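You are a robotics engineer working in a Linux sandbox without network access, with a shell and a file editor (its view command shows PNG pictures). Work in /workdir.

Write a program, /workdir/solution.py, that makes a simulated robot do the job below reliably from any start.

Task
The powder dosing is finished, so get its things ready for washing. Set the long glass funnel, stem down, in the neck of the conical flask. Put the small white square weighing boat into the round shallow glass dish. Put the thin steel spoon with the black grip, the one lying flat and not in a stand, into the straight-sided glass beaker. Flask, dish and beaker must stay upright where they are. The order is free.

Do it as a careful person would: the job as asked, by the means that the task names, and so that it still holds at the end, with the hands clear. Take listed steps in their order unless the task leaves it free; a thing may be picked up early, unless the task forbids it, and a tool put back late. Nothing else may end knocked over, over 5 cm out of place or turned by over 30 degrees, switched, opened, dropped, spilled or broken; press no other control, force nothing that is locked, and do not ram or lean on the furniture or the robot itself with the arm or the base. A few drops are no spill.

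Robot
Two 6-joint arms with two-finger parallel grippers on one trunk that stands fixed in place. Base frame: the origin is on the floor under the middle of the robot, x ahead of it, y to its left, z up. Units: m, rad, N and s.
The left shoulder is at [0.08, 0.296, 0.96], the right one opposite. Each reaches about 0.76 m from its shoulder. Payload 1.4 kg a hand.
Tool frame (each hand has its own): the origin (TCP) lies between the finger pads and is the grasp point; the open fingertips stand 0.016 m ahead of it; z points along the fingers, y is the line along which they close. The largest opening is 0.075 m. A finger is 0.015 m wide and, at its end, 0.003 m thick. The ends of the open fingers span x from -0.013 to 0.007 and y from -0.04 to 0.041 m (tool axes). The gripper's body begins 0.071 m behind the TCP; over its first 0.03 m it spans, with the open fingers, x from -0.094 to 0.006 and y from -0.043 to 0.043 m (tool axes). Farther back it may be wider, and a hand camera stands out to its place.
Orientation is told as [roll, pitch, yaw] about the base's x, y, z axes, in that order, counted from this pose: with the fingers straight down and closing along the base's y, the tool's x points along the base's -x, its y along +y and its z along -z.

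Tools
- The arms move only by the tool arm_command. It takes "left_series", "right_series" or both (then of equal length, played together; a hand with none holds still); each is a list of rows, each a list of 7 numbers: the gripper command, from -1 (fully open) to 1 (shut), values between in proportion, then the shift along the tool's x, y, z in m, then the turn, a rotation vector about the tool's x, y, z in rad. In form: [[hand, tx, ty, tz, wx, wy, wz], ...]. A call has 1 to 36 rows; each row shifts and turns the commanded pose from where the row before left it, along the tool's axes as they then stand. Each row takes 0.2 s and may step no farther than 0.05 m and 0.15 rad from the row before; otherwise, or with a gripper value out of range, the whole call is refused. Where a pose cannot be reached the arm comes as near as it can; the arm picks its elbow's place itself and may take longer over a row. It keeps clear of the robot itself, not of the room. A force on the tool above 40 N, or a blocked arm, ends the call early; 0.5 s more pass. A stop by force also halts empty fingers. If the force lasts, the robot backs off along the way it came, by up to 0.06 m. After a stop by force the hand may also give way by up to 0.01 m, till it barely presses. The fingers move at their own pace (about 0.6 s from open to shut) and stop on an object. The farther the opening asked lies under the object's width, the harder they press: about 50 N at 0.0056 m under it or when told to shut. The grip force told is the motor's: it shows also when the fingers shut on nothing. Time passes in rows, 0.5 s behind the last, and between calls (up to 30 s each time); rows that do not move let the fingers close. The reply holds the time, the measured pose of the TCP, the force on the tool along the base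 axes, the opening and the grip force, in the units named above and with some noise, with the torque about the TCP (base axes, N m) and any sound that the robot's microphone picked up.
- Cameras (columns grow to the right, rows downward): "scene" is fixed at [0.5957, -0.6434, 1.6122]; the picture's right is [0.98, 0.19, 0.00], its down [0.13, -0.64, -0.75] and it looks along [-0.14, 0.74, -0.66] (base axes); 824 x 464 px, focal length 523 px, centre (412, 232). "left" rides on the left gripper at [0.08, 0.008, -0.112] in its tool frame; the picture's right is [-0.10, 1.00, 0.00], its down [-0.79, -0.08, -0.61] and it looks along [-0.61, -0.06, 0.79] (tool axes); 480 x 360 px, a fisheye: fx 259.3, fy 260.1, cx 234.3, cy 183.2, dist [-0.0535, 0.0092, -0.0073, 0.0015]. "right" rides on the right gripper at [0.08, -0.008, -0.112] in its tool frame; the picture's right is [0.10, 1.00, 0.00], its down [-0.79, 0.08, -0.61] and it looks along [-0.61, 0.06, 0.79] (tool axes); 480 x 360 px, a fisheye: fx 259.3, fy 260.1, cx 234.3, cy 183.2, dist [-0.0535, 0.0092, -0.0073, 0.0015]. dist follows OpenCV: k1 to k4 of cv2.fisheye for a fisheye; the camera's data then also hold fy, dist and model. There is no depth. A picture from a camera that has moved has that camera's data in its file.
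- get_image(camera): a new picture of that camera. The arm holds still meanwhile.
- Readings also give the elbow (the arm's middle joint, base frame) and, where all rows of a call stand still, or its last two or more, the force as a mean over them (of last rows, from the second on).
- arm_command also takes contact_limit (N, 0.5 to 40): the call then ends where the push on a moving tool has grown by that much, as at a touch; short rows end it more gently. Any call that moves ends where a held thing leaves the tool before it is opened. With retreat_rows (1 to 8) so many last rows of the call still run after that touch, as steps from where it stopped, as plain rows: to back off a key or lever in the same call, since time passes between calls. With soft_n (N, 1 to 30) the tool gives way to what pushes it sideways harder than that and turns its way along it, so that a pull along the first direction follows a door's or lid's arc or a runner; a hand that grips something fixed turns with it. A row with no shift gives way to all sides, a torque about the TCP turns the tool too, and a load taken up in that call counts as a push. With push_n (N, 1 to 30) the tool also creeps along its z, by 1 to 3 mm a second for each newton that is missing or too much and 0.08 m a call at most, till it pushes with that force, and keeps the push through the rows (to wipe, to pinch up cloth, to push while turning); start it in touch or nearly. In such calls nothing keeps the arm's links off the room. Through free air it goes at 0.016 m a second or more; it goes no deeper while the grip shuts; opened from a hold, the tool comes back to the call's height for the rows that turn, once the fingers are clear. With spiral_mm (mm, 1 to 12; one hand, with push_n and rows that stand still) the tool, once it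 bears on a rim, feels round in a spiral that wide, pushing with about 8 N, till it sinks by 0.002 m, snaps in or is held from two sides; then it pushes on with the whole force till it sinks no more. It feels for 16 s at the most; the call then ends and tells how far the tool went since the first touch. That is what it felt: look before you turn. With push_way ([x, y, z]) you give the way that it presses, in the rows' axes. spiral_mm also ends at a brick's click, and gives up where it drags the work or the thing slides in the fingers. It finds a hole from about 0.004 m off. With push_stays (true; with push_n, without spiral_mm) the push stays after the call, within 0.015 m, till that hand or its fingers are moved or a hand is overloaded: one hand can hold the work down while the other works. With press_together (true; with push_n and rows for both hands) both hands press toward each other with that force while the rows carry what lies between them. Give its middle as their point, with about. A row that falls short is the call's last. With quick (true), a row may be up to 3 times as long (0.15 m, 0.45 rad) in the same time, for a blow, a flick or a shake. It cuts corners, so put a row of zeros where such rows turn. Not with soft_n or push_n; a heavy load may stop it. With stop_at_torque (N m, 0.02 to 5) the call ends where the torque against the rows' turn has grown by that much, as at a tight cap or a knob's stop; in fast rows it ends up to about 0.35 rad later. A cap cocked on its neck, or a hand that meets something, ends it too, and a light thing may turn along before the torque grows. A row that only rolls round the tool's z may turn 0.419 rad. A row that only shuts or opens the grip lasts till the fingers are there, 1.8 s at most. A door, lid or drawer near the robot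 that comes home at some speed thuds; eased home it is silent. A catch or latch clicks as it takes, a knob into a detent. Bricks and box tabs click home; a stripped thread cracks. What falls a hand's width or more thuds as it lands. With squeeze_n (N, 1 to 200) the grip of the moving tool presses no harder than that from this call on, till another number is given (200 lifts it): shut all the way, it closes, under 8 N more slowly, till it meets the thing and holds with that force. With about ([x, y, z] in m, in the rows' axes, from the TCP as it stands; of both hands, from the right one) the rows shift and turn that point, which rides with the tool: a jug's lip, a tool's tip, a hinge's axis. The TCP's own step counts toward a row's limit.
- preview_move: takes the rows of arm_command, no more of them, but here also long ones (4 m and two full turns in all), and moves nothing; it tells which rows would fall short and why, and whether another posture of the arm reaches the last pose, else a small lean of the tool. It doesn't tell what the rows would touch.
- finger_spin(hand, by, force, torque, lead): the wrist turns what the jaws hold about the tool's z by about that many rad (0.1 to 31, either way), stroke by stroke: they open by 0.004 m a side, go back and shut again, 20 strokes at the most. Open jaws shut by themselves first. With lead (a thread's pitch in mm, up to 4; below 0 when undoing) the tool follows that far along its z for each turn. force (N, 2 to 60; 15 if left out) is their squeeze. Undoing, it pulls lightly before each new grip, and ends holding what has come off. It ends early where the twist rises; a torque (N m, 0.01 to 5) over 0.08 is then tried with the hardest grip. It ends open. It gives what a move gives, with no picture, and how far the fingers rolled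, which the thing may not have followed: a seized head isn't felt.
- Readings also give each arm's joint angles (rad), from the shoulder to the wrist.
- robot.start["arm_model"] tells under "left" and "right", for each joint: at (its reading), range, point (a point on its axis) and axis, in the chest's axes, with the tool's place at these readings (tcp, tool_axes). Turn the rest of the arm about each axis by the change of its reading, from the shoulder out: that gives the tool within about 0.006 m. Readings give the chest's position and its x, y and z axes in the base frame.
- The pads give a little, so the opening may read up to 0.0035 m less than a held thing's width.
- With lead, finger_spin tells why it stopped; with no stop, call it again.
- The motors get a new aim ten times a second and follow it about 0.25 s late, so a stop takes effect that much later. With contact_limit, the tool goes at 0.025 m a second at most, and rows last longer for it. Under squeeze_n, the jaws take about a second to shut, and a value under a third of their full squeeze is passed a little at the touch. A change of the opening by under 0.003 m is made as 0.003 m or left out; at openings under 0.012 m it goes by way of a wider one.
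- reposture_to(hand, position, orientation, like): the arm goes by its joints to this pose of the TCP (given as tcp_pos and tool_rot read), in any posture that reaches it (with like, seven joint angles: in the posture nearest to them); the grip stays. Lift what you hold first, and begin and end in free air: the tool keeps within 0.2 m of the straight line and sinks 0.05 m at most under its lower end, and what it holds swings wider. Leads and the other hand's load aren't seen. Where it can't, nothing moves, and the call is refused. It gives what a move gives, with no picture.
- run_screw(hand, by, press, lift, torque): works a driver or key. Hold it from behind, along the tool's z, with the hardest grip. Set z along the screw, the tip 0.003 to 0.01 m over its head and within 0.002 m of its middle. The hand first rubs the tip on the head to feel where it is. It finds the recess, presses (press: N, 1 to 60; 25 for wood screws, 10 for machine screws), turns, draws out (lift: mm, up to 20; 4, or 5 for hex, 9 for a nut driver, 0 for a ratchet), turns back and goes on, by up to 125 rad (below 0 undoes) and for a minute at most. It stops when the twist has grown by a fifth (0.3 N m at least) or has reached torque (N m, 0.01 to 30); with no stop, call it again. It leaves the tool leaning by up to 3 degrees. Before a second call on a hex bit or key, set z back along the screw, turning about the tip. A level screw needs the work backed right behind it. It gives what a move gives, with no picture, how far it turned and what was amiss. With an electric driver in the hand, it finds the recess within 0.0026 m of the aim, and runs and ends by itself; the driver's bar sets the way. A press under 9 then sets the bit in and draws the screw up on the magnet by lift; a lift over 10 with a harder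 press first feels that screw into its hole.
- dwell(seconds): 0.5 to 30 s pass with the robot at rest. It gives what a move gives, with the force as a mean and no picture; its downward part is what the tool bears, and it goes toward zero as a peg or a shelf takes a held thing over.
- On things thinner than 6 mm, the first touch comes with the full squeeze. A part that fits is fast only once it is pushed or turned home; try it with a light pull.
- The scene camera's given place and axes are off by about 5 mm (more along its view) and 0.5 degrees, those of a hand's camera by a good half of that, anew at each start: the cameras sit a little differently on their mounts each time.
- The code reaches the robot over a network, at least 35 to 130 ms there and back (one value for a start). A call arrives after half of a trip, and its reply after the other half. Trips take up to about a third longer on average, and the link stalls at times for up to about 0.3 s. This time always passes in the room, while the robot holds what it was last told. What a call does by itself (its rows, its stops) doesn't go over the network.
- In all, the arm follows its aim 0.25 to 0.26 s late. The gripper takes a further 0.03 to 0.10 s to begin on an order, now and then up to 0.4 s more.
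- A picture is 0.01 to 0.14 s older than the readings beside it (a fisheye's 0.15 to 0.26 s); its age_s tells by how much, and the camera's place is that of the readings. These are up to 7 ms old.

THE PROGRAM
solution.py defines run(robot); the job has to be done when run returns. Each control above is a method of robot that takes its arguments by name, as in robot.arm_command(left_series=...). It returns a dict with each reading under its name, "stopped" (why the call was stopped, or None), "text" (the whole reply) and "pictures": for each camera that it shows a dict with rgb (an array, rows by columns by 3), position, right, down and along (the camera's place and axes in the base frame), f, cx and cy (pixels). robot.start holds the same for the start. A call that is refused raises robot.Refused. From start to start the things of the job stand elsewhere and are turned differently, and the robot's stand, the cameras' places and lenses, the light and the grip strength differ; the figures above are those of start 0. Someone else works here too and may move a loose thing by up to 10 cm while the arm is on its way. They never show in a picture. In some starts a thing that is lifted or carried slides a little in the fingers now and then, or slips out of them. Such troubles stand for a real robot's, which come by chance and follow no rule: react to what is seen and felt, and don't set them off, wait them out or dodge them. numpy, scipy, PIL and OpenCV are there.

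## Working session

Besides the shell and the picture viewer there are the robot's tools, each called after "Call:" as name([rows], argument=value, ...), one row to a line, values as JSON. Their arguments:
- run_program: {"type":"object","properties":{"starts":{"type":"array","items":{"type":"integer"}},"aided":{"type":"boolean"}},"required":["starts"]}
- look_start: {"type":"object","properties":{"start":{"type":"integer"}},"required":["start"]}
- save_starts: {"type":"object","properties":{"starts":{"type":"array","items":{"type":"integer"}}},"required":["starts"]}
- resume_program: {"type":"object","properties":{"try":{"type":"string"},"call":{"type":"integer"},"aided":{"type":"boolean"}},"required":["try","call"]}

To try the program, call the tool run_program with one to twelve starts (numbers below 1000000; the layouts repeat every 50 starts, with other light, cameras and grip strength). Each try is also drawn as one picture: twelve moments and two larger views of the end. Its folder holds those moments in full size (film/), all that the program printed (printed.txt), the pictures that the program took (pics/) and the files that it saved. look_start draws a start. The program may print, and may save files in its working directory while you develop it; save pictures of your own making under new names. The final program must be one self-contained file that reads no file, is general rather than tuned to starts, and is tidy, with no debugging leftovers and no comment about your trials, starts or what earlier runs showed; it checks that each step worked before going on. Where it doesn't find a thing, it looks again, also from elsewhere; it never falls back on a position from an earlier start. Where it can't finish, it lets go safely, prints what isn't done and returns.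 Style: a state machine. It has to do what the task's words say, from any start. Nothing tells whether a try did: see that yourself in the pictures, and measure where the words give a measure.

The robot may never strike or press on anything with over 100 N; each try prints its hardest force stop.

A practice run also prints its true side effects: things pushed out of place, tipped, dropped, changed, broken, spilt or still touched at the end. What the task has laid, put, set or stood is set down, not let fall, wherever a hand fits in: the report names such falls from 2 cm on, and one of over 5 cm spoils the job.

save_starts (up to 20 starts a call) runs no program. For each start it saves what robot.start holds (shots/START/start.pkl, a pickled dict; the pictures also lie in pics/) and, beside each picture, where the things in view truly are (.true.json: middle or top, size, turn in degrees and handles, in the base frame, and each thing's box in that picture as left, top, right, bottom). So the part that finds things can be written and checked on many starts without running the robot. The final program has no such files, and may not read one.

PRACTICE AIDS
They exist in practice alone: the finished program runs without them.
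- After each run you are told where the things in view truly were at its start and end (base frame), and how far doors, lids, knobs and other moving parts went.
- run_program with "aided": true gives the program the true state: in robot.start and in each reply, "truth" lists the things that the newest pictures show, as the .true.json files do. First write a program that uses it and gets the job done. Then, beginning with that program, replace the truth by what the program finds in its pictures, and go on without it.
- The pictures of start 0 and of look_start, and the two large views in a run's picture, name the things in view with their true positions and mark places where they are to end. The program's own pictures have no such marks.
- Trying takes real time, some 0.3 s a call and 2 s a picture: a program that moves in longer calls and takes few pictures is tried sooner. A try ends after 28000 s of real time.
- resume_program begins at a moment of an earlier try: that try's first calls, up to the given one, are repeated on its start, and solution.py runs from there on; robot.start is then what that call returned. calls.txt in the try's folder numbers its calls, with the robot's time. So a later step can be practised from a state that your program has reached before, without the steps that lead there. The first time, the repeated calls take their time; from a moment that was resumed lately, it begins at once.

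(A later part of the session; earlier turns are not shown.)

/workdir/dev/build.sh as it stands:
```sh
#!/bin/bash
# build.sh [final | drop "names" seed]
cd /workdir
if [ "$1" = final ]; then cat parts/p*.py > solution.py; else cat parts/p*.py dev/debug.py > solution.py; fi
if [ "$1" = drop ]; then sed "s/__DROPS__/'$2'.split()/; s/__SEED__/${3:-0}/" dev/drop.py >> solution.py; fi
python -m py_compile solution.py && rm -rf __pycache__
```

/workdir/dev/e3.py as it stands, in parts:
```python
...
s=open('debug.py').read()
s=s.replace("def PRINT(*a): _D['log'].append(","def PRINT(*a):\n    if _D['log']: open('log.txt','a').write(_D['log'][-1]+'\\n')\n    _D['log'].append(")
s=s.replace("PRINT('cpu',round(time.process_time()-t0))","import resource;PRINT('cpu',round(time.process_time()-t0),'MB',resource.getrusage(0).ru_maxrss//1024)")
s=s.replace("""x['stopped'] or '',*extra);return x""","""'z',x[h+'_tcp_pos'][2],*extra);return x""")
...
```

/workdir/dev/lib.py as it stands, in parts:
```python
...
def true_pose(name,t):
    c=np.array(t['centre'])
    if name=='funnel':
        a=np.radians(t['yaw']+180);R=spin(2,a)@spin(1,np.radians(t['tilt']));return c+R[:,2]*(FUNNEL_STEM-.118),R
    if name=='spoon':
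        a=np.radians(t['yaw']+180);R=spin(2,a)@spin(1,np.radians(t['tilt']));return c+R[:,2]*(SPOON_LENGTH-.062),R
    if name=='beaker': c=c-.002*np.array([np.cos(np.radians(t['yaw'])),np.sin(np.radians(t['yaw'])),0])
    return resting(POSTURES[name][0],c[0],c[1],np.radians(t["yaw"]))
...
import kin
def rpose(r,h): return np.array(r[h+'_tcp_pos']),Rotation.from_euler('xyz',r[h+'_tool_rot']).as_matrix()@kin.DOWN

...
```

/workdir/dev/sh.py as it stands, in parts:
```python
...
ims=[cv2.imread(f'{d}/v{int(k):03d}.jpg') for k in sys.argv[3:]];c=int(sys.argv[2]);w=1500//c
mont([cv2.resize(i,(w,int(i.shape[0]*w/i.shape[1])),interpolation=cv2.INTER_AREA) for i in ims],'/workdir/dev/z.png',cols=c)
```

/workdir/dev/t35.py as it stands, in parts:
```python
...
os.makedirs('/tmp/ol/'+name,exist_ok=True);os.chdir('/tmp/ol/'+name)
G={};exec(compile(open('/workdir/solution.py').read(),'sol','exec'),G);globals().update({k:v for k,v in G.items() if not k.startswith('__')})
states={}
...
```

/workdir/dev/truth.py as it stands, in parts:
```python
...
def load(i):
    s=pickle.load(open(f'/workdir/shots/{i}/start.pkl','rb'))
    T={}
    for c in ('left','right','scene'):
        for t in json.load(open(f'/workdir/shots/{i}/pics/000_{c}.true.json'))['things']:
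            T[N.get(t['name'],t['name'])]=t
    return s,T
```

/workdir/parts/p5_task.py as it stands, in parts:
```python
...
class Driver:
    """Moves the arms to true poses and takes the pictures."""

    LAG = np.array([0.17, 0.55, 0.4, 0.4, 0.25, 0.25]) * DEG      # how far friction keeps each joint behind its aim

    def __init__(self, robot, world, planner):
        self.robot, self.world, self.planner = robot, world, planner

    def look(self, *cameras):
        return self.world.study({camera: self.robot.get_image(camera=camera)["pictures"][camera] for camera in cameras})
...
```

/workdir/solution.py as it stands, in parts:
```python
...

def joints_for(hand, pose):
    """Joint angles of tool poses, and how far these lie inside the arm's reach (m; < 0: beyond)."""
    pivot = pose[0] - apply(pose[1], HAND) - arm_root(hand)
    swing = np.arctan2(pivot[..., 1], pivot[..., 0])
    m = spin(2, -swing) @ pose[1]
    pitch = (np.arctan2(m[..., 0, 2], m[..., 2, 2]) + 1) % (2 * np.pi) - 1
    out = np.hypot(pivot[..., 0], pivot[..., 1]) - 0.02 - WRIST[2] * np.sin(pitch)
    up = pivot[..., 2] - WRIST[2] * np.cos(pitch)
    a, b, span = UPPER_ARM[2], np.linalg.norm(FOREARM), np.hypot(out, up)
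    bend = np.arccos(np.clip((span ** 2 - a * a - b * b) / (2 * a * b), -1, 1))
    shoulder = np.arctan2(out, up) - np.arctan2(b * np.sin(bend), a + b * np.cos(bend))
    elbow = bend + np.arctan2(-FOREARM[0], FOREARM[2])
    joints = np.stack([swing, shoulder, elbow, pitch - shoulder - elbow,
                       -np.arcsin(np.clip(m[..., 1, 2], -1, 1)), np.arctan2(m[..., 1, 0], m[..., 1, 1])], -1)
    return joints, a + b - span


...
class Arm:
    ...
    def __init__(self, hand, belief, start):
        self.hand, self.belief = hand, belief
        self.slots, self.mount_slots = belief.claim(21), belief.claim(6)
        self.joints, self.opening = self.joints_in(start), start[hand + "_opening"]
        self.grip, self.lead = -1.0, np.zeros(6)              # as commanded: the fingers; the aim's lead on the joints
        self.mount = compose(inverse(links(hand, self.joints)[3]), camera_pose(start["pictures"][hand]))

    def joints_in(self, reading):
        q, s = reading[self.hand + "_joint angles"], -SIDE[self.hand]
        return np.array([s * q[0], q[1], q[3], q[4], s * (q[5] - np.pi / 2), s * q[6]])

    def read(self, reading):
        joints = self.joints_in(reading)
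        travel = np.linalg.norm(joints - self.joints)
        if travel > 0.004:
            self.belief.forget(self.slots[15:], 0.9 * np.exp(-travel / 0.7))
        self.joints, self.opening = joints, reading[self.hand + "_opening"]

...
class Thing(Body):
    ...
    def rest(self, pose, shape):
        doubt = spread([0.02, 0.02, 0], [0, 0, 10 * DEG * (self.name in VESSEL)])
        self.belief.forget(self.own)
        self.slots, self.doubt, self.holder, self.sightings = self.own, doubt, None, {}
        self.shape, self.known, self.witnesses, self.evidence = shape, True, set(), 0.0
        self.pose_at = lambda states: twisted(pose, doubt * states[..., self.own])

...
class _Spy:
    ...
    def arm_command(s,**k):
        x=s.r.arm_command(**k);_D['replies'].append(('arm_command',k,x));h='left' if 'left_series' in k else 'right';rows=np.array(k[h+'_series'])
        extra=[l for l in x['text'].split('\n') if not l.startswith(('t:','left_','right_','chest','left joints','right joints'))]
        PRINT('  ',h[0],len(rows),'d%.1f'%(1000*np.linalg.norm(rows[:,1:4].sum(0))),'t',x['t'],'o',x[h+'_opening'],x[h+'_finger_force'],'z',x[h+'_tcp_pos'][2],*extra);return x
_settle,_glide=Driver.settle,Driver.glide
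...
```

Call:
run_program(starts=[11,5,15,20,24,28,33,36,38,7], aided=true)

```text
start 11: the program crashed; ended at 6 s after 1 calls; force stops 0; side effects: none; picture: runs/016_start11/film.png
truly, at the start (base frame, m): glass funnel middle [0.545, -0.1, 0.934], turned 180.0 degrees; conical flask middle [0.791, -0.152, 0.982], turned 141.0 degrees; white weighing boat middle [0.474, 0.245, 0.915], turned -82.0 degrees; petri dish middle [0.494, 0.106, 0.917], turned -126.0 degrees; powder spoon middle [0.51, -0.3, 0.924], turned -179.0 degrees; lab beaker middle [0.669, -0.414, 0.957], turned -37.0 degrees; balance power key middle [0.727, 0.145, 0.959], slid to -0.0 (shut 0.0, open 0.002)
truly, at the end (base frame, m): glass funnel middle [0.545, -0.1, 0.934], turned 180.0 degrees; conical flask middle [0.791, -0.152, 0.982], turned 141.0 degrees; white weighing boat middle [0.474, 0.245, 0.915], turned -82.0 degrees; petri dish middle [0.494, 0.106, 0.917], turned -126.0 degrees; powder spoon middle [0.51, -0.3, 0.924], turned -179.0 degrees; lab beaker middle [0.669, -0.414, 0.957], turned -37.0 degrees; balance front door middle [0.692, 0.32, 1.099], slid to 0.0 (shut 0.0, open 0.16); balance power key middle [0.727, 0.145, 0.959], slid to -0.0 (shut 0.0, open 0.002)
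truly, parts that move: balance power key slides from 0 (shut) to 2 (open) mm: -0 at the start, -0 to -0 on the way, -0 at the end; balance front door slides from 0 (shut) to 160 (open) mm: 0 at the start, 0 to 0 on the way, 0 at the end
Traceback (most recent call last):
  File "solution.py", line 1704, in run
    try: _run(_Spy(robot))
         ~~~~^^^^^^^^^^^^^
  File "solution.py", line 1632, in run
    Task(robot).run()
    ~~~~~~~~~~~~~~~^^
  File "solution.py", line 1311, in run
    state = getattr(self, "do_" + state.name.lower())()
  File "solution.py", line 1394, in do_raise
    self.driver.glide(arm, shifted(arm.pose(), (1.0 - position[2]) * UP), 1.0)
    ~~~~~~~~~~~~~~~~~^^^^^^^^^^^^^^^^^^^^^^^^^^^^^^^^^^^^^^^^^^^^^^^^^^^^^^^^^
  File "solution.py", line 1699, in _g
    r=_glide(self,arm,pose,*a,**k);_D['log'][-1]+=' miss '+str((twist_between(pose,arm.pose())*spread(1000,1/DEG)).round(1));return r
  File "solution.py", line 1234, in glide
    return self.follow(arm, np.clip(self.join(arm, arm.solve(poses)[0]), JOINT_LOW, JOINT_HIGH), pace, 3)
           ~~~~~~~~~~~^^^^^^^^^^^^^^^^^^^^^^^^^^^^^^^^^^^^^^^^^^^^^^^^^^^^^^^^^^^^^^^^^^^^^^^^^^^^^^^^^^^
  File "solution.py", line 1208, in follow
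    PRINT("   short", round(1000 * short), round(1000 * come), "HELD" * held_up)
                                                               ~~~~~~~^~~~~~~~~
TypeError: can't multiply sequence by non-int of type 'numpy.bool'

start 5: the program crashed; ended at 5 s after 1 calls; force stops 0; side effects: none; picture: runs/016_start5/film.png
truly, at the start (base frame, m): glass funnel middle [0.545, 0.0, 0.934], turned 180.0 degrees; conical flask middle [0.734, -0.078, 0.982], turned 175.0 degrees; white weighing boat middle [0.443, 0.298, 0.915], turned 75.0 degrees; petri dish middle [0.589, 0.157, 0.917], turned -68.0 degrees; powder spoon middle [0.51, -0.2, 0.924], turned -179.0 degrees; lab beaker middle [0.621, -0.314, 0.957], turned -29.0 degrees; balance power key middle [0.727, 0.245, 0.959], slid to -0.0 (shut 0.0, open 0.002)
truly, at the end (base frame, m): glass funnel middle [0.545, 0.0, 0.934], turned 180.0 degrees; conical flask middle [0.734, -0.078, 0.982], turned 175.0 degrees; white weighing boat middle [0.443, 0.298, 0.915], turned 75.0 degrees; petri dish middle [0.589, 0.157, 0.917], turned -68.0 degrees; powder spoon middle [0.51, -0.2, 0.924], turned -179.0 degrees; lab beaker middle [0.621, -0.314, 0.957], turned -29.0 degrees; balance power key middle [0.727, 0.245, 0.959], slid to -0.0 (shut 0.0, open 0.002); balance front door middle [0.692, 0.42, 1.099], slid to 0.0 (shut 0.0, open 0.16)
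truly, parts that move: balance power key slides from 0 (shut) to 2 (open) mm: -0 at the start, -0 to -0 on the way, -0 at the end; balance front door slides from 0 (shut) to 160 (open) mm: 0 at the start, 0 to 0 on the way, 0 at the end
Traceback (most recent call last):
  File "solution.py", line 1704, in run
    try: _run(_Spy(robot))
         ~~~~^^^^^^^^^^^^^
  File "solution.py", line 1632, in run
    Task(robot).run()
    ~~~~~~~~~~~~~~~^^
  File "solution.py", line 1311, in run
    state = getattr(self, "do_" + state.name.lower())()
  File "solution.py", line 1394, in do_raise
    self.driver.glide(arm, shifted(arm.pose(), (1.0 - position[2]) * UP), 1.0)
    ~~~~~~~~~~~~~~~~~^^^^^^^^^^^^^^^^^^^^^^^^^^^^^^^^^^^^^^^^^^^^^^^^^^^^^^^^^
  File "solution.py", line 1699, in _g
    r=_glide(self,arm,pose,*a,**k);_D['log'][-1]+=' miss '+str((twist_between(pose,arm.pose())*spread(1000,1/DEG)).round(1));return r
  File "solution.py", line 1234, in glide
    return self.follow(arm, np.clip(self.join(arm, arm.solve(poses)[0]), JOINT_LOW, JOINT_HIGH), pace, 3)
           ~~~~~~~~~~~^^^^^^^^^^^^^^^^^^^^^^^^^^^^^^^^^^^^^^^^^^^^^^^^^^^^^^^^^^^^^^^^^^^^^^^^^^^^^^^^^^^
  File "solution.py", line 1208, in follow
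    PRINT("   short", round(1000 * short), round(1000 * come), "HELD" * held_up)
                                                               ~~~~~~~^~~~~~~~~
TypeError: can't multiply sequence by non-int of type 'numpy.bool'

start 15: the program crashed; ended at 6 s after 1 calls; force stops 0; side effects: none; picture: runs/016_start15/film.png
truly, at the start (base frame, m): glass funnel middle [0.545, -0.1, 0.934], turned 180.0 degrees; conical flask middle [0.753, -0.189, 0.982], turned 97.0 degrees; white weighing boat middle [0.434, 0.203, 0.915], turned -95.0 degrees; petri dish middle [0.481, 0.021, 0.917], turned -21.0 degrees; powder spoon middle [0.51, -0.3, 0.924], turned -179.0 degrees; lab beaker middle [0.612, -0.374, 0.957], turned -75.0 degrees; balance power key middle [0.727, 0.145, 0.959], slid to -0.0 (shut 0.0, open 0.002)
truly, at the end (base frame, m): glass funnel middle [0.545, -0.1, 0.934], turned 180.0 degrees; conical flask middle [0.753, -0.189, 0.982], turned 97.0 degrees; white weighing boat middle [0.434, 0.203, 0.915], turned -95.0 degrees; petri dish middle [0.481, 0.021, 0.917], turned -21.0 degrees; powder spoon middle [0.51, -0.3, 0.924], turned -179.0 degrees; lab beaker middle [0.612, -0.374, 0.957], turned -75.0 degrees; balance front door middle [0.692, 0.32, 1.099], slid to 0.0 (shut 0.0, open 0.16); balance power key middle [0.727, 0.145, 0.959], slid to -0.0 (shut 0.0, open 0.002)
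truly, parts that move: balance power key slides from 0 (shut) to 2 (open) mm: -0 at the start, -0 to -0 on the way, -0 at the end; balance front door slides from 0 (shut) to 160 (open) mm: 0 at the start, 0 to 0 on the way, 0 at the end
Traceback (most recent call last):
  File "solution.py", line 1704, in run
    try: _run(_Spy(robot))
         ~~~~^^^^^^^^^^^^^
  File "solution.py", line 1632, in run
    Task(robot).run()
    ~~~~~~~~~~~~~~~^^
  File "solution.py", line 1311, in run
    state = getattr(self, "do_" + state.name.lower())()
  File "solution.py", line 1394, in do_raise
    self.driver.glide(arm, shifted(arm.pose(), (1.0 - position[2]) * UP), 1.0)
    ~~~~~~~~~~~~~~~~~^^^^^^^^^^^^^^^^^^^^^^^^^^^^^^^^^^^^^^^^^^^^^^^^^^^^^^^^^
  File "solution.py", line 1699, in _g
    r=_glide(self,arm,pose,*a,**k);_D['log'][-1]+=' miss '+str((twist_between(pose,arm.pose())*spread(1000,1/DEG)).round(1));return r
  File "solution.py", line 1234, in glide
    return self.follow(arm, np.clip(self.join(arm, arm.solve(poses)[0]), JOINT_LOW, JOINT_HIGH), pace, 3)
           ~~~~~~~~~~~^^^^^^^^^^^^^^^^^^^^^^^^^^^^^^^^^^^^^^^^^^^^^^^^^^^^^^^^^^^^^^^^^^^^^^^^^^^^^^^^^^^
  File "solution.py", line 1208, in follow
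    PRINT("   short", round(1000 * short), round(1000 * come), "HELD" * held_up)
                                                               ~~~~~~~^~~~~~~~~
TypeError: can't multiply sequence by non-int of type 'numpy.bool'

start 20: the program crashed; ended at 5 s after 1 calls; force stops 0; side effects: none; picture: runs/016_start20/film.png
truly, at the start (base frame, m): glass funnel middle [0.545, 0.1, 0.934], turned 180.0 degrees; conical flask middle [0.735, 0.089, 0.982], turned 108.0 degrees; white weighing boat middle [0.407, 0.334, 0.915], turned -16.0 degrees; petri dish middle [0.609, 0.299, 0.917], turned 158.0 degrees; powder spoon middle [0.51, -0.1, 0.924], turned -179.0 degrees; lab beaker middle [0.658, -0.174, 0.957], turned -123.0 degrees; balance power key middle [0.727, 0.345, 0.959], slid to -0.0 (shut 0.0, open 0.002)
truly, at the end (base frame, m): glass funnel middle [0.545, 0.1, 0.934], turned 180.0 degrees; conical flask middle [0.735, 0.089, 0.982], turned 108.0 degrees; white weighing boat middle [0.407, 0.334, 0.915], turned -16.0 degrees; petri dish middle [0.609, 0.299, 0.917], turned 158.0 degrees; powder spoon middle [0.51, -0.1, 0.924], turned -179.0 degrees; lab beaker middle [0.658, -0.174, 0.957], turned -123.0 degrees; balance power key middle [0.727, 0.345, 0.959], slid to -0.0 (shut 0.0, open 0.002)
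truly, parts that move: balance power key slides from 0 (shut) to 2 (open) mm: -0 at the start, -0 to -0 on the way, -0 at the end
Traceback (most recent call last):
  File "solution.py", line 1704, in run
    try: _run(_Spy(robot))
         ~~~~^^^^^^^^^^^^^
  File "solution.py", line 1632, in run
    Task(robot).run()
    ~~~~~~~~~~~~~~~^^
  File "solution.py", line 1311, in run
    state = getattr(self, "do_" + state.name.lower())()
  File "solution.py", line 1394, in do_raise
    self.driver.glide(arm, shifted(arm.pose(), (1.0 - position[2]) * UP), 1.0)
    ~~~~~~~~~~~~~~~~~^^^^^^^^^^^^^^^^^^^^^^^^^^^^^^^^^^^^^^^^^^^^^^^^^^^^^^^^^
  File "solution.py", line 1699, in _g
    r=_glide(self,arm,pose,*a,**k);_D['log'][-1]+=' miss '+str((twist_between(pose,arm.pose())*spread(1000,1/DEG)).round(1));return r
  File "solution.py", line 1234, in glide
    return self.follow(arm, np.clip(self.join(arm, arm.solve(poses)[0]), JOINT_LOW, JOINT_HIGH), pace, 3)
           ~~~~~~~~~~~^^^^^^^^^^^^^^^^^^^^^^^^^^^^^^^^^^^^^^^^^^^^^^^^^^^^^^^^^^^^^^^^^^^^^^^^^^^^^^^^^^^
  File "solution.py", line 1208, in follow
    PRINT("   short", round(1000 * short), round(1000 * come), "HELD" * held_up)
                                                               ~~~~~~~^~~~~~~~~
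TypeError: can't multiply sequence by non-int of type 'numpy.bool'

start 24: the program crashed; ended at 5 s after 1 calls; force stops 0; side effects: none; picture: runs/016_start24/film.png
truly, at the start (base frame, m): glass funnel middle [0.545, 0.05, 0.934], turned 180.0 degrees; conical flask middle [0.748, -0.021, 0.982], turned -65.0 degrees; white weighing boat middle [0.424, 0.227, 0.915], turned -151.0 degrees; petri dish middle [0.607, 0.322, 0.917], turned 99.0 degrees; powder spoon middle [0.51, -0.15, 0.924], turned -179.0 degrees; lab beaker middle [0.653, -0.294, 0.957], turned -39.0 degrees; balance power key middle [0.727, 0.295, 0.959], slid to -0.0 (shut 0.0, open 0.002)
truly, at the end (base frame, m): glass funnel middle [0.545, 0.05, 0.934], turned 180.0 degrees; conical flask middle [0.748, -0.021, 0.982], turned -65.0 degrees; white weighing boat middle [0.424, 0.227, 0.915], turned -151.0 degrees; petri dish middle [0.607, 0.322, 0.917], turned 99.0 degrees; powder spoon middle [0.51, -0.15, 0.924], turned -179.0 degrees; lab beaker middle [0.653, -0.294, 0.957], turned -39.0 degrees; balance power key middle [0.727, 0.295, 0.959], slid to -0.0 (shut 0.0, open 0.002)
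truly, parts that move: balance power key slides from 0 (shut) to 2 (open) mm: -0 at the start, -0 to -0 on the way, -0 at the end
Traceback (most recent call last):
  File "solution.py", line 1704, in run
    try: _run(_Spy(robot))
         ~~~~^^^^^^^^^^^^^
  File "solution.py", line 1632, in run
    Task(robot).run()
    ~~~~~~~~~~~~~~~^^
  File "solution.py", line 1311, in run
    state = getattr(self, "do_" + state.name.lower())()
  File "solution.py", line 1394, in do_raise
    self.driver.glide(arm, shifted(arm.pose(), (1.0 - position[2]) * UP), 1.0)
    ~~~~~~~~~~~~~~~~~^^^^^^^^^^^^^^^^^^^^^^^^^^^^^^^^^^^^^^^^^^^^^^^^^^^^^^^^^
  File "solution.py", line 1699, in _g
    r=_glide(self,arm,pose,*a,**k);_D['log'][-1]+=' miss '+str((twist_between(pose,arm.pose())*spread(1000,1/DEG)).round(1));return r
  File "solution.py", line 1234, in glide
    return self.follow(arm, np.clip(self.join(arm, arm.solve(poses)[0]), JOINT_LOW, JOINT_HIGH), pace, 3)
           ~~~~~~~~~~~^^^^^^^^^^^^^^^^^^^^^^^^^^^^^^^^^^^^^^^^^^^^^^^^^^^^^^^^^^^^^^^^^^^^^^^^^^^^^^^^^^^
  File "solution.py", line 1208, in follow
    PRINT("   short", round(1000 * short), round(1000 * come), "HELD" * held_up)
                                                               ~~~~~~~^~~~~~~~~
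TypeError: can't multiply sequence by non-int of type 'numpy.bool'

start 28: the program crashed; ended at 6 s after 1 calls; force stops 0; side effects: none; picture: runs/016_start28/film.png
truly, at the start (base frame, m): glass funnel middle [0.545, 0.0, 0.934], turned 180.0 degrees; conical flask middle [0.772, -0.08, 0.982], turned 171.0 degrees; white weighing boat middle [0.497, 0.276, 0.915], turned 132.0 degrees; petri dish middle [0.563, 0.154, 0.917], turned 167.0 degrees; powder spoon middle [0.51, -0.2, 0.924], turned -179.0 degrees; lab beaker middle [0.569, -0.323, 0.957], turned -43.0 degrees; balance power key middle [0.727, 0.245, 0.959], slid to -0.0 (shut 0.0, open 0.002)
truly, at the end (base frame, m): glass funnel middle [0.545, 0.0, 0.934], turned 180.0 degrees; conical flask middle [0.772, -0.08, 0.982], turned 171.0 degrees; white weighing boat middle [0.497, 0.276, 0.915], turned 132.0 degrees; petri dish middle [0.563, 0.154, 0.917], turned 167.0 degrees; powder spoon middle [0.51, -0.2, 0.924], turned -179.0 degrees; lab beaker middle [0.569, -0.323, 0.957], turned -43.0 degrees; balance power key middle [0.727, 0.245, 0.959], slid to -0.0 (shut 0.0, open 0.002); balance front door middle [0.692, 0.42, 1.099], slid to 0.0 (shut 0.0, open 0.16)
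truly, parts that move: balance power key slides from 0 (shut) to 2 (open) mm: -0 at the start, -0 to -0 on the way, -0 at the end; balance front door slides from 0 (shut) to 160 (open) mm: 0 at the start, 0 to 0 on the way, 0 at the end
Traceback (most recent call last):
  File "solution.py", line 1704, in run
    try: _run(_Spy(robot))
         ~~~~^^^^^^^^^^^^^
  File "solution.py", line 1632, in run
    Task(robot).run()
    ~~~~~~~~~~~~~~~^^
  File "solution.py", line 1311, in run
    state = getattr(self, "do_" + state.name.lower())()
  File "solution.py", line 1394, in do_raise
    self.driver.glide(arm, shifted(arm.pose(), (1.0 - position[2]) * UP), 1.0)
    ~~~~~~~~~~~~~~~~~^^^^^^^^^^^^^^^^^^^^^^^^^^^^^^^^^^^^^^^^^^^^^^^^^^^^^^^^^
  File "solution.py", line 1699, in _g
    r=_glide(self,arm,pose,*a,**k);_D['log'][-1]+=' miss '+str((twist_between(pose,arm.pose())*spread(1000,1/DEG)).round(1));return r
  File "solution.py", line 1234, in glide
    return self.follow(arm, np.clip(self.join(arm, arm.solve(poses)[0]), JOINT_LOW, JOINT_HIGH), pace, 3)
           ~~~~~~~~~~~^^^^^^^^^^^^^^^^^^^^^^^^^^^^^^^^^^^^^^^^^^^^^^^^^^^^^^^^^^^^^^^^^^^^^^^^^^^^^^^^^^^
  File "solution.py", line 1208, in follow
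    PRINT("   short", round(1000 * short), round(1000 * come), "HELD" * held_up)
                                                               ~~~~~~~^~~~~~~~~
TypeError: can't multiply sequence by non-int of type 'numpy.bool'

start 33: the program crashed; ended at 6 s after 1 calls; force stops 0; side effects: none; picture: runs/016_start33/film.png
truly, at the start (base frame, m): glass funnel middle [0.495, 0.0, 0.934], turned 180.0 degrees; conical flask middle [0.724, -0.068, 0.982], turned -140.0 degrees; white weighing boat middle [0.574, 0.308, 0.915], turned -136.0 degrees; petri dish middle [0.421, 0.102, 0.917], turned 89.0 degrees; powder spoon middle [0.46, -0.2, 0.924], turned -179.0 degrees; lab beaker middle [0.518, -0.316, 0.957], turned 69.0 degrees; balance front door middle [0.642, 0.42, 1.099], slid to 0.0 (shut 0.0, open 0.16); balance power key middle [0.677, 0.245, 0.959], slid to -0.0 (shut 0.0, open 0.002); balance tare key middle [0.717, 0.245, 0.959], slid to -0.0 (shut 0.0, open 0.002); analytical balance middle [0.737, 0.392, 1.072], turned -90.0 degrees; glass vial middle [0.737, 0.428, 1.034], turned -90.0 degrees
truly, at the end (base frame, m): glass funnel middle [0.495, 0.0, 0.934], turned 180.0 degrees; conical flask middle [0.724, -0.068, 0.982], turned -140.0 degrees; white weighing boat middle [0.574, 0.308, 0.915], turned -136.0 degrees; petri dish middle [0.421, 0.102, 0.917], turned 89.0 degrees; powder spoon middle [0.46, -0.2, 0.924], turned -179.0 degrees; lab beaker middle [0.518, -0.316, 0.957], turned 69.0 degrees; balance front door middle [0.642, 0.42, 1.099], slid to 0.0 (shut 0.0, open 0.16); balance power key middle [0.677, 0.245, 0.959], slid to -0.0 (shut 0.0, open 0.002)
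truly, parts that move: balance front door slides from 0 (shut) to 160 (open) mm: 0 at the start, 0 to 0 on the way, 0 at the end; balance power key slides from 0 (shut) to 2 (open) mm: -0 at the start, -0 to -0 on the way, -0 at the end; balance tare key slides from 0 (shut) to 2 (open) mm: -0 at the start, -0 to -0 on the way, -0 at the end
Traceback (most recent call last):
  File "solution.py", line 1704, in run
    try: _run(_Spy(robot))
         ~~~~^^^^^^^^^^^^^
  File "solution.py", line 1632, in run
    Task(robot).run()
    ~~~~~~~~~~~~~~~^^
  File "solution.py", line 1311, in run
    state = getattr(self, "do_" + state.name.lower())()
  File "solution.py", line 1397, in do_raise
    self.driver.follow(arm, np.vstack([np.linspace(a, b, 8) for a, b in itertools.pairwise(
    ~~~~~~~~~~~~~~~~~~^^^^^^^^^^^^^^^^^^^^^^^^^^^^^^^^^^^^^^^^^^^^^^^^^^^^^^^^^^^^^^^^^^^^^
  File "solution.py", line 1208, in follow
    PRINT("   short", round(1000 * short), round(1000 * come), "HELD" * held_up)
                                                               ~~~~~~~^~~~~~~~~
TypeError: can't multiply sequence by non-int of type 'numpy.bool'

start 36: the program crashed; ended at 5 s after 1 calls; force stops 0; side effects: none; picture: runs/016_start36/film.png
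truly, at the start (base frame, m): glass funnel middle [0.545, 0.0, 0.934], turned 180.0 degrees; conical flask middle [0.613, -0.108, 0.982], turned -105.0 degrees; white weighing boat middle [0.497, 0.119, 0.915], turned 77.0 degrees; petri dish middle [0.621, 0.124, 0.917], turned -24.0 degrees; powder spoon middle [0.51, -0.2, 0.924], turned -179.0 degrees; lab beaker middle [0.625, -0.327, 0.957], turned -101.0 degrees; balance power key middle [0.727, 0.245, 0.959], slid to -0.0 (shut 0.0, open 0.002)
truly, at the end (base frame, m): glass funnel middle [0.545, 0.0, 0.934], turned 180.0 degrees; conical flask middle [0.613, -0.108, 0.982], turned -105.0 degrees; white weighing boat middle [0.497, 0.119, 0.915], turned 77.0 degrees; petri dish middle [0.621, 0.124, 0.917], turned -24.0 degrees; powder spoon middle [0.51, -0.2, 0.924], turned -179.0 degrees; lab beaker middle [0.625, -0.327, 0.957], turned -101.0 degrees; balance power key middle [0.727, 0.245, 0.959], slid to -0.0 (shut 0.0, open 0.002); balance front door middle [0.692, 0.42, 1.099], slid to 0.0 (shut 0.0, open 0.16)
truly, parts that move: balance power key slides from 0 (shut) to 2 (open) mm: -0 at the start, -0 to -0 on the way, -0 at the end; balance front door slides from 0 (shut) to 160 (open) mm: 0 at the start, 0 to 0 on the way, 0 at the end
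Traceback (most recent call last):
  File "solution.py", line 1704, in run
    try: _run(_Spy(robot))
         ~~~~^^^^^^^^^^^^^
  File "solution.py", line 1632, in run
    Task(robot).run()
    ~~~~~~~~~~~~~~~^^
  File "solution.py", line 1311, in run
    state = getattr(self, "do_" + state.name.lower())()
  File "solution.py", line 1394, in do_raise
    self.driver.glide(arm, shifted(arm.pose(), (1.0 - position[2]) * UP), 1.0)
    ~~~~~~~~~~~~~~~~~^^^^^^^^^^^^^^^^^^^^^^^^^^^^^^^^^^^^^^^^^^^^^^^^^^^^^^^^^
  File "solution.py", line 1699, in _g
    r=_glide(self,arm,pose,*a,**k);_D['log'][-1]+=' miss '+str((twist_between(pose,arm.pose())*spread(1000,1/DEG)).round(1));return r
  File "solution.py", line 1234, in glide
    return self.follow(arm, np.clip(self.join(arm, arm.solve(poses)[0]), JOINT_LOW, JOINT_HIGH), pace, 3)
           ~~~~~~~~~~~^^^^^^^^^^^^^^^^^^^^^^^^^^^^^^^^^^^^^^^^^^^^^^^^^^^^^^^^^^^^^^^^^^^^^^^^^^^^^^^^^^^
  File "solution.py", line 1208, in follow
    PRINT("   short", round(1000 * short), round(1000 * come), "HELD" * held_up)
                                                               ~~~~~~~^~~~~~~~~
TypeError: can't multiply sequence by non-int of type 'numpy.bool'

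start 38: the program crashed; ended at 6 s after 1 calls; force stops 0; side effects: none; picture: runs/016_start38/film.png
truly, at the start (base frame, m): glass funnel middle [0.495, -0.05, 0.934], turned 180.0 degrees; conical flask middle [0.691, -0.142, 0.982], turned 175.0 degrees; white weighing boat middle [0.388, 0.27, 0.915], turned -61.0 degrees; petri dish middle [0.496, 0.078, 0.917], turned -99.0 degrees; powder spoon middle [0.46, -0.25, 0.924], turned -179.0 degrees; lab beaker middle [0.592, -0.359, 0.957], turned -32.0 degrees; balance front door middle [0.642, 0.37, 1.099], slid to 0.0 (shut 0.0, open 0.16); balance power key middle [0.677, 0.195, 0.959], slid to -0.0 (shut 0.0, open 0.002); analytical balance cord middle [0.578, 0.602, 0.919]; balance tare key middle [0.717, 0.195, 0.959], slid to -0.0 (shut 0.0, open 0.002); analytical balance middle [0.737, 0.342, 1.072], turned -90.0 degrees; glass vial middle [0.737, 0.378, 1.034], turned -90.0 degrees; weighing pan middle [0.737, 0.379, 0.998], slid to 0.0 (shut 0.0, open 0.003)
truly, at the end (base frame, m): glass funnel middle [0.495, -0.05, 0.934], turned 180.0 degrees; conical flask middle [0.691, -0.142, 0.982], turned 175.0 degrees; white weighing boat middle [0.388, 0.27, 0.915], turned -61.0 degrees; petri dish middle [0.496, 0.078, 0.917], turned -99.0 degrees; powder spoon middle [0.46, -0.25, 0.924], turned -179.0 degrees; lab beaker middle [0.592, -0.359, 0.957], turned -32.0 degrees; balance front door middle [0.642, 0.37, 1.099], slid to 0.0 (shut 0.0, open 0.16); balance power key middle [0.677, 0.195, 0.959], slid to -0.0 (shut 0.0, open 0.002)
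truly, parts that move: balance front door slides from 0 (shut) to 160 (open) mm: 0 at the start, 0 to 0 on the way, 0 at the end; balance power key slides from 0 (shut) to 2 (open) mm: -0 at the start, -0 to -0 on the way, -0 at the end; balance tare key slides from 0 (shut) to 2 (open) mm: -0 at the start, -0 to -0 on the way, -0 at the end; weighing pan slides from 0 (shut) to 3 (open) mm: 0 at the start, 0 to 0 on the way, 0 at the end
Traceback (most recent call last):
  File "solution.py", line 1704, in run
    try: _run(_Spy(robot))
         ~~~~^^^^^^^^^^^^^
  File "solution.py", line 1632, in run
    Task(robot).run()
    ~~~~~~~~~~~~~~~^^
  File "solution.py", line 1311, in run
    state = getattr(self, "do_" + state.name.lower())()
  File "solution.py", line 1397, in do_raise
    self.driver.follow(arm, np.vstack([np.linspace(a, b, 8) for a, b in itertools.pairwise(
    ~~~~~~~~~~~~~~~~~~^^^^^^^^^^^^^^^^^^^^^^^^^^^^^^^^^^^^^^^^^^^^^^^^^^^^^^^^^^^^^^^^^^^^^
  File "solution.py", line 1208, in follow
    PRINT("   short", round(1000 * short), round(1000 * come), "HELD" * held_up)
                                                               ~~~~~~~^~~~~~~~~
TypeError: can't multiply sequence by non-int of type 'numpy.bool'

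start 7: the program crashed; ended at 6 s after 1 calls; force stops 0; side effects: none; picture: runs/016_start7/film.png
truly, at the start (base frame, m): glass funnel middle [0.495, 0.05, 0.934], turned 180.0 degrees; conical flask middle [0.725, 0.033, 0.982], turned -145.0 degrees; white weighing boat middle [0.398, 0.196, 0.915], turned -15.0 degrees; petri dish middle [0.527, 0.234, 0.917], turned 1.0 degrees; powder spoon middle [0.46, -0.15, 0.924], turned -179.0 degrees; lab beaker middle [0.63, -0.146, 0.957], turned -164.0 degrees; balance power key middle [0.677, 0.295, 0.959], slid to -0.0 (shut 0.0, open 0.002); balance front door middle [0.642, 0.47, 1.099], slid to 0.0 (shut 0.0, open 0.16); balance tare key middle [0.717, 0.295, 0.959], slid to -0.0 (shut 0.0, open 0.002)
truly, at the end (base frame, m): glass funnel middle [0.495, 0.05, 0.934], turned 180.0 degrees; conical flask middle [0.725, 0.033, 0.982], turned -145.0 degrees; white weighing boat middle [0.398, 0.196, 0.915], turned -15.0 degrees; petri dish middle [0.527, 0.234, 0.917], turned 1.0 degrees; powder spoon middle [0.46, -0.15, 0.924], turned -179.0 degrees; lab beaker middle [0.63, -0.146, 0.957], turned -164.0 degrees; balance front door middle [0.642, 0.47, 1.099], slid to 0.0 (shut 0.0, open 0.16); balance power key middle [0.677, 0.295, 0.959], slid to -0.0 (shut 0.0, open 0.002)
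truly, parts that move: balance power key slides from 0 (shut) to 2 (open) mm: -0 at the start, -0 to -0 on the way, -0 at the end; balance front door slides from 0 (shut) to 160 (open) mm: 0 at the start, 0 to 0 on the way, 0 at the end; balance tare key slides from 0 (shut) to 2 (open) mm: -0 at the start, -0 to -0 on the way, -0 at the end
Traceback (most recent call last):
  File "solution.py", line 1704, in run
    try: _run(_Spy(robot))
         ~~~~^^^^^^^^^^^^^
  File "solution.py", line 1632, in run
    Task(robot).run()
    ~~~~~~~~~~~~~~~^^
  File "solution.py", line 1311, in run
    state = getattr(self, "do_" + state.name.lower())()
  File "solution.py", line 1397, in do_raise
    self.driver.follow(arm, np.vstack([np.linspace(a, b, 8) for a, b in itertools.pairwise(
    ~~~~~~~~~~~~~~~~~~^^^^^^^^^^^^^^^^^^^^^^^^^^^^^^^^^^^^^^^^^^^^^^^^^^^^^^^^^^^^^^^^^^^^^
  File "solution.py", line 1208, in follow
    PRINT("   short", round(1000 * short), round(1000 * come), "HELD" * held_up)
                                                               ~~~~~~~^~~~~~~~~
TypeError: can't multiply sequence by non-int of type 'numpy.bool'
```

```bash
cd /workdir/dev; sed -i 's/"HELD" \* held_up/"HELD" * int(held_up)/' ../parts/p5_task.py; ./build.sh; cat > smoke.py <<'E'
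"""kinematic dry run of solution.py with perfect perception: smoke.py START..."""
import sys,os,numpy as np,time
from truth import load
import lib
os.makedirs('/tmp/smoke',exist_ok=True)
for i in map(int,sys.argv[1:]):
    G={};exec(compile(open('/workdir/solution.py').read(),'sol','exec'),G);g=type('g',(),G);start,T=load(i);os.chdir('/tmp/smoke')
    class R:
        class Refused(Exception): pass
        def __init__(s):
            s.start=start;s.q={h:G['Arm'].joints_in(type('a',(),{'hand':h}),start) for h in('left','right')};s.o={h:.075 for h in s.q};s.t=0;s.low=9
        def reply(s):
            r={'stopped':None,'t':round(s.t,1),'text':''}
            for h,q in s.q.items():
                k=-G['SIDE'][h];r.update({h+'_joint angles':[k*q[0],q[1],0,q[2],q[3],k*q[4]+np.pi/2,k*q[5]],h+'_opening':s.o[h],h+'_finger_force':0,h+'_tcp_pos':G['links'](h,q)[3][0].round(4)})
            return r
        def arm_command(s,**k):
            h='left' if 'left_series' in k else 'right';p=G['links'](h,s.q[h])[3];rows=k[h+'_series'];assert 1<=len(rows)<=36
            for r in rows:
                assert np.linalg.norm(r[1:4])<=.05 and np.linalg.norm(r[4:])<=.15 and abs(r[0])<=1
                p=G['compose'](p,(np.array(r[1:4]),G['turn'](r[4:])));s.t+=.2;s.low=min(s.low,G['joints_for'](h,p)[0][2])
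            s.q[h]=G['joints_for'](h,p)[0];s.o[h]=G['WIDTH'][K[0].part] if r[0]==1 else (1-r[0])*.0375
            return s.reply()
        def get_image(s,camera): return {**s.reply(),'pictures':start['pictures']}
    K=[];ti=G['Task'].__init__;G['Task'].__init__=lambda s,r:(ti(s,r),K.append(s))[0]
    real=G['World'].study;first=[1]
    def study(W,pics):
        if first: first.clear();real(W,pics);W.belief.mean[:]=0;[t.rest(lib.true_pose(n,T[n]),n) for n,t in W.things.items()]
        for t in W.things.values():
            if not t.known: t.rest(t.bed,t.name)
            t.sightings={c:.3 for c in pics};t.witnesses|=set(pics);t.sought=False
        return [type('v',(),{'gray':0,'usable':0})]*len(pics)
    G['World'].study=study;G['World'].calibrate_mount=lambda *a:0;r=R();t0=time.time();G['run'](r);print(i,'t',round(r.t),'elbow',round(r.low,2),'real',round(time.time()-t0));os.chdir('/workdir/dev')
E
python smoke.py 11 2
```

```text
Could not line the thing up with the vessel's mouth: the spoon does not come to rest over the beaker
The boat is in the dish.
The spoon is in the beaker.
The funnel is in the flask.
11 t 152 elbow 0.76 real 9
The boat is in the dish.
The spoon is in the beaker.
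The funnel is in the flask.
2 t 116 elbow 0.78 real 7
```

```bash
cd /workdir/dev; python smoke.py 11 >/dev/null; grep -n -B14 -A8 TROUBLE /tmp/smoke/log.txt | cut -c1-150
```

```text
67-   r 5 d25.6 t 60.8 o 0.032 0 z 1.1484  short 13 26  miss [  3.5   2.8 -12.1   0.5   0.8  -0.1]
68-   settled [  1.9   3.8 -11.6]
69-   r 5 d25.6 t 61.8 o 0.032 0 z 1.1722  short 13 26  miss [-3.5 -2.7 12.1 -0.5 -0.8  0.1]
70-   r 5 d25.7 t 62.8 o 0.032 0 z 1.1483  short 13 26  miss [  3.5   2.8 -12.2   0.5   0.8  -0.1]
71-   r 5 d25.8 t 63.8 o 0.032 0 z 1.1723  short 13 26  miss [-3.5 -2.7 12.2 -0.5 -0.8  0.1]
72-   settled [-1.9 -3.7 11.8]
73-   r 5 d25.8 t 64.8 o 0.032 0 z 1.1483  short 13 26  miss [  3.5   2.8 -12.2   0.5   0.8  -0.1]
74-   r 5 d25.9 t 65.8 o 0.032 0 z 1.1724  short 13 26  miss [-3.5 -2.7 12.3 -0.5 -0.8  0.1]
75-   r 5 d25.9 t 66.8 o 0.032 0 z 1.1482  short 13 26  miss [  3.4   2.8 -12.3   0.5   0.8  -0.1]
76-   settled [  1.8   3.8 -11.8]
77-   r 5 d25.9 t 67.8 o 0.032 0 z 1.1724  short 13 26  miss [-3.5 -2.7 12.3 -0.5 -0.8  0.1]
78-   r 5 d26.0 t 68.8 o 0.032 0 z 1.1482  short 13 26  miss [  3.4   2.8 -12.3   0.5   0.8  -0.1]
79-   r 5 d26.0 t 69.8 o 0.032 0 z 1.1724  short 13 26  miss [-3.5 -2.7 12.3 -0.5 -0.8  0.1]
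80-   settled [-1.9 -3.7 11.9]
81:TROUBLE the spoon does not come to rest over the beaker
82-== RECOVER call 84
83-   r 8 d0.0 t 71.4 o 0.032 0 z 1.1724 
84-   l 24 d462.0 t 76.2 o 0.075 0 z 1.1268  short 9 448 
85-== CARRY call 86
86-0.02 [-0.7072  0.384   1.    ]
87-   r 23 d20.8 t 80.8 o 0.032 0 z 1.1849  short 4 15 
88-== ALIGN call 87
89-   l 22 d381.3 t 85.2 o 0.075 0 z 1.112  short 7 369 
```

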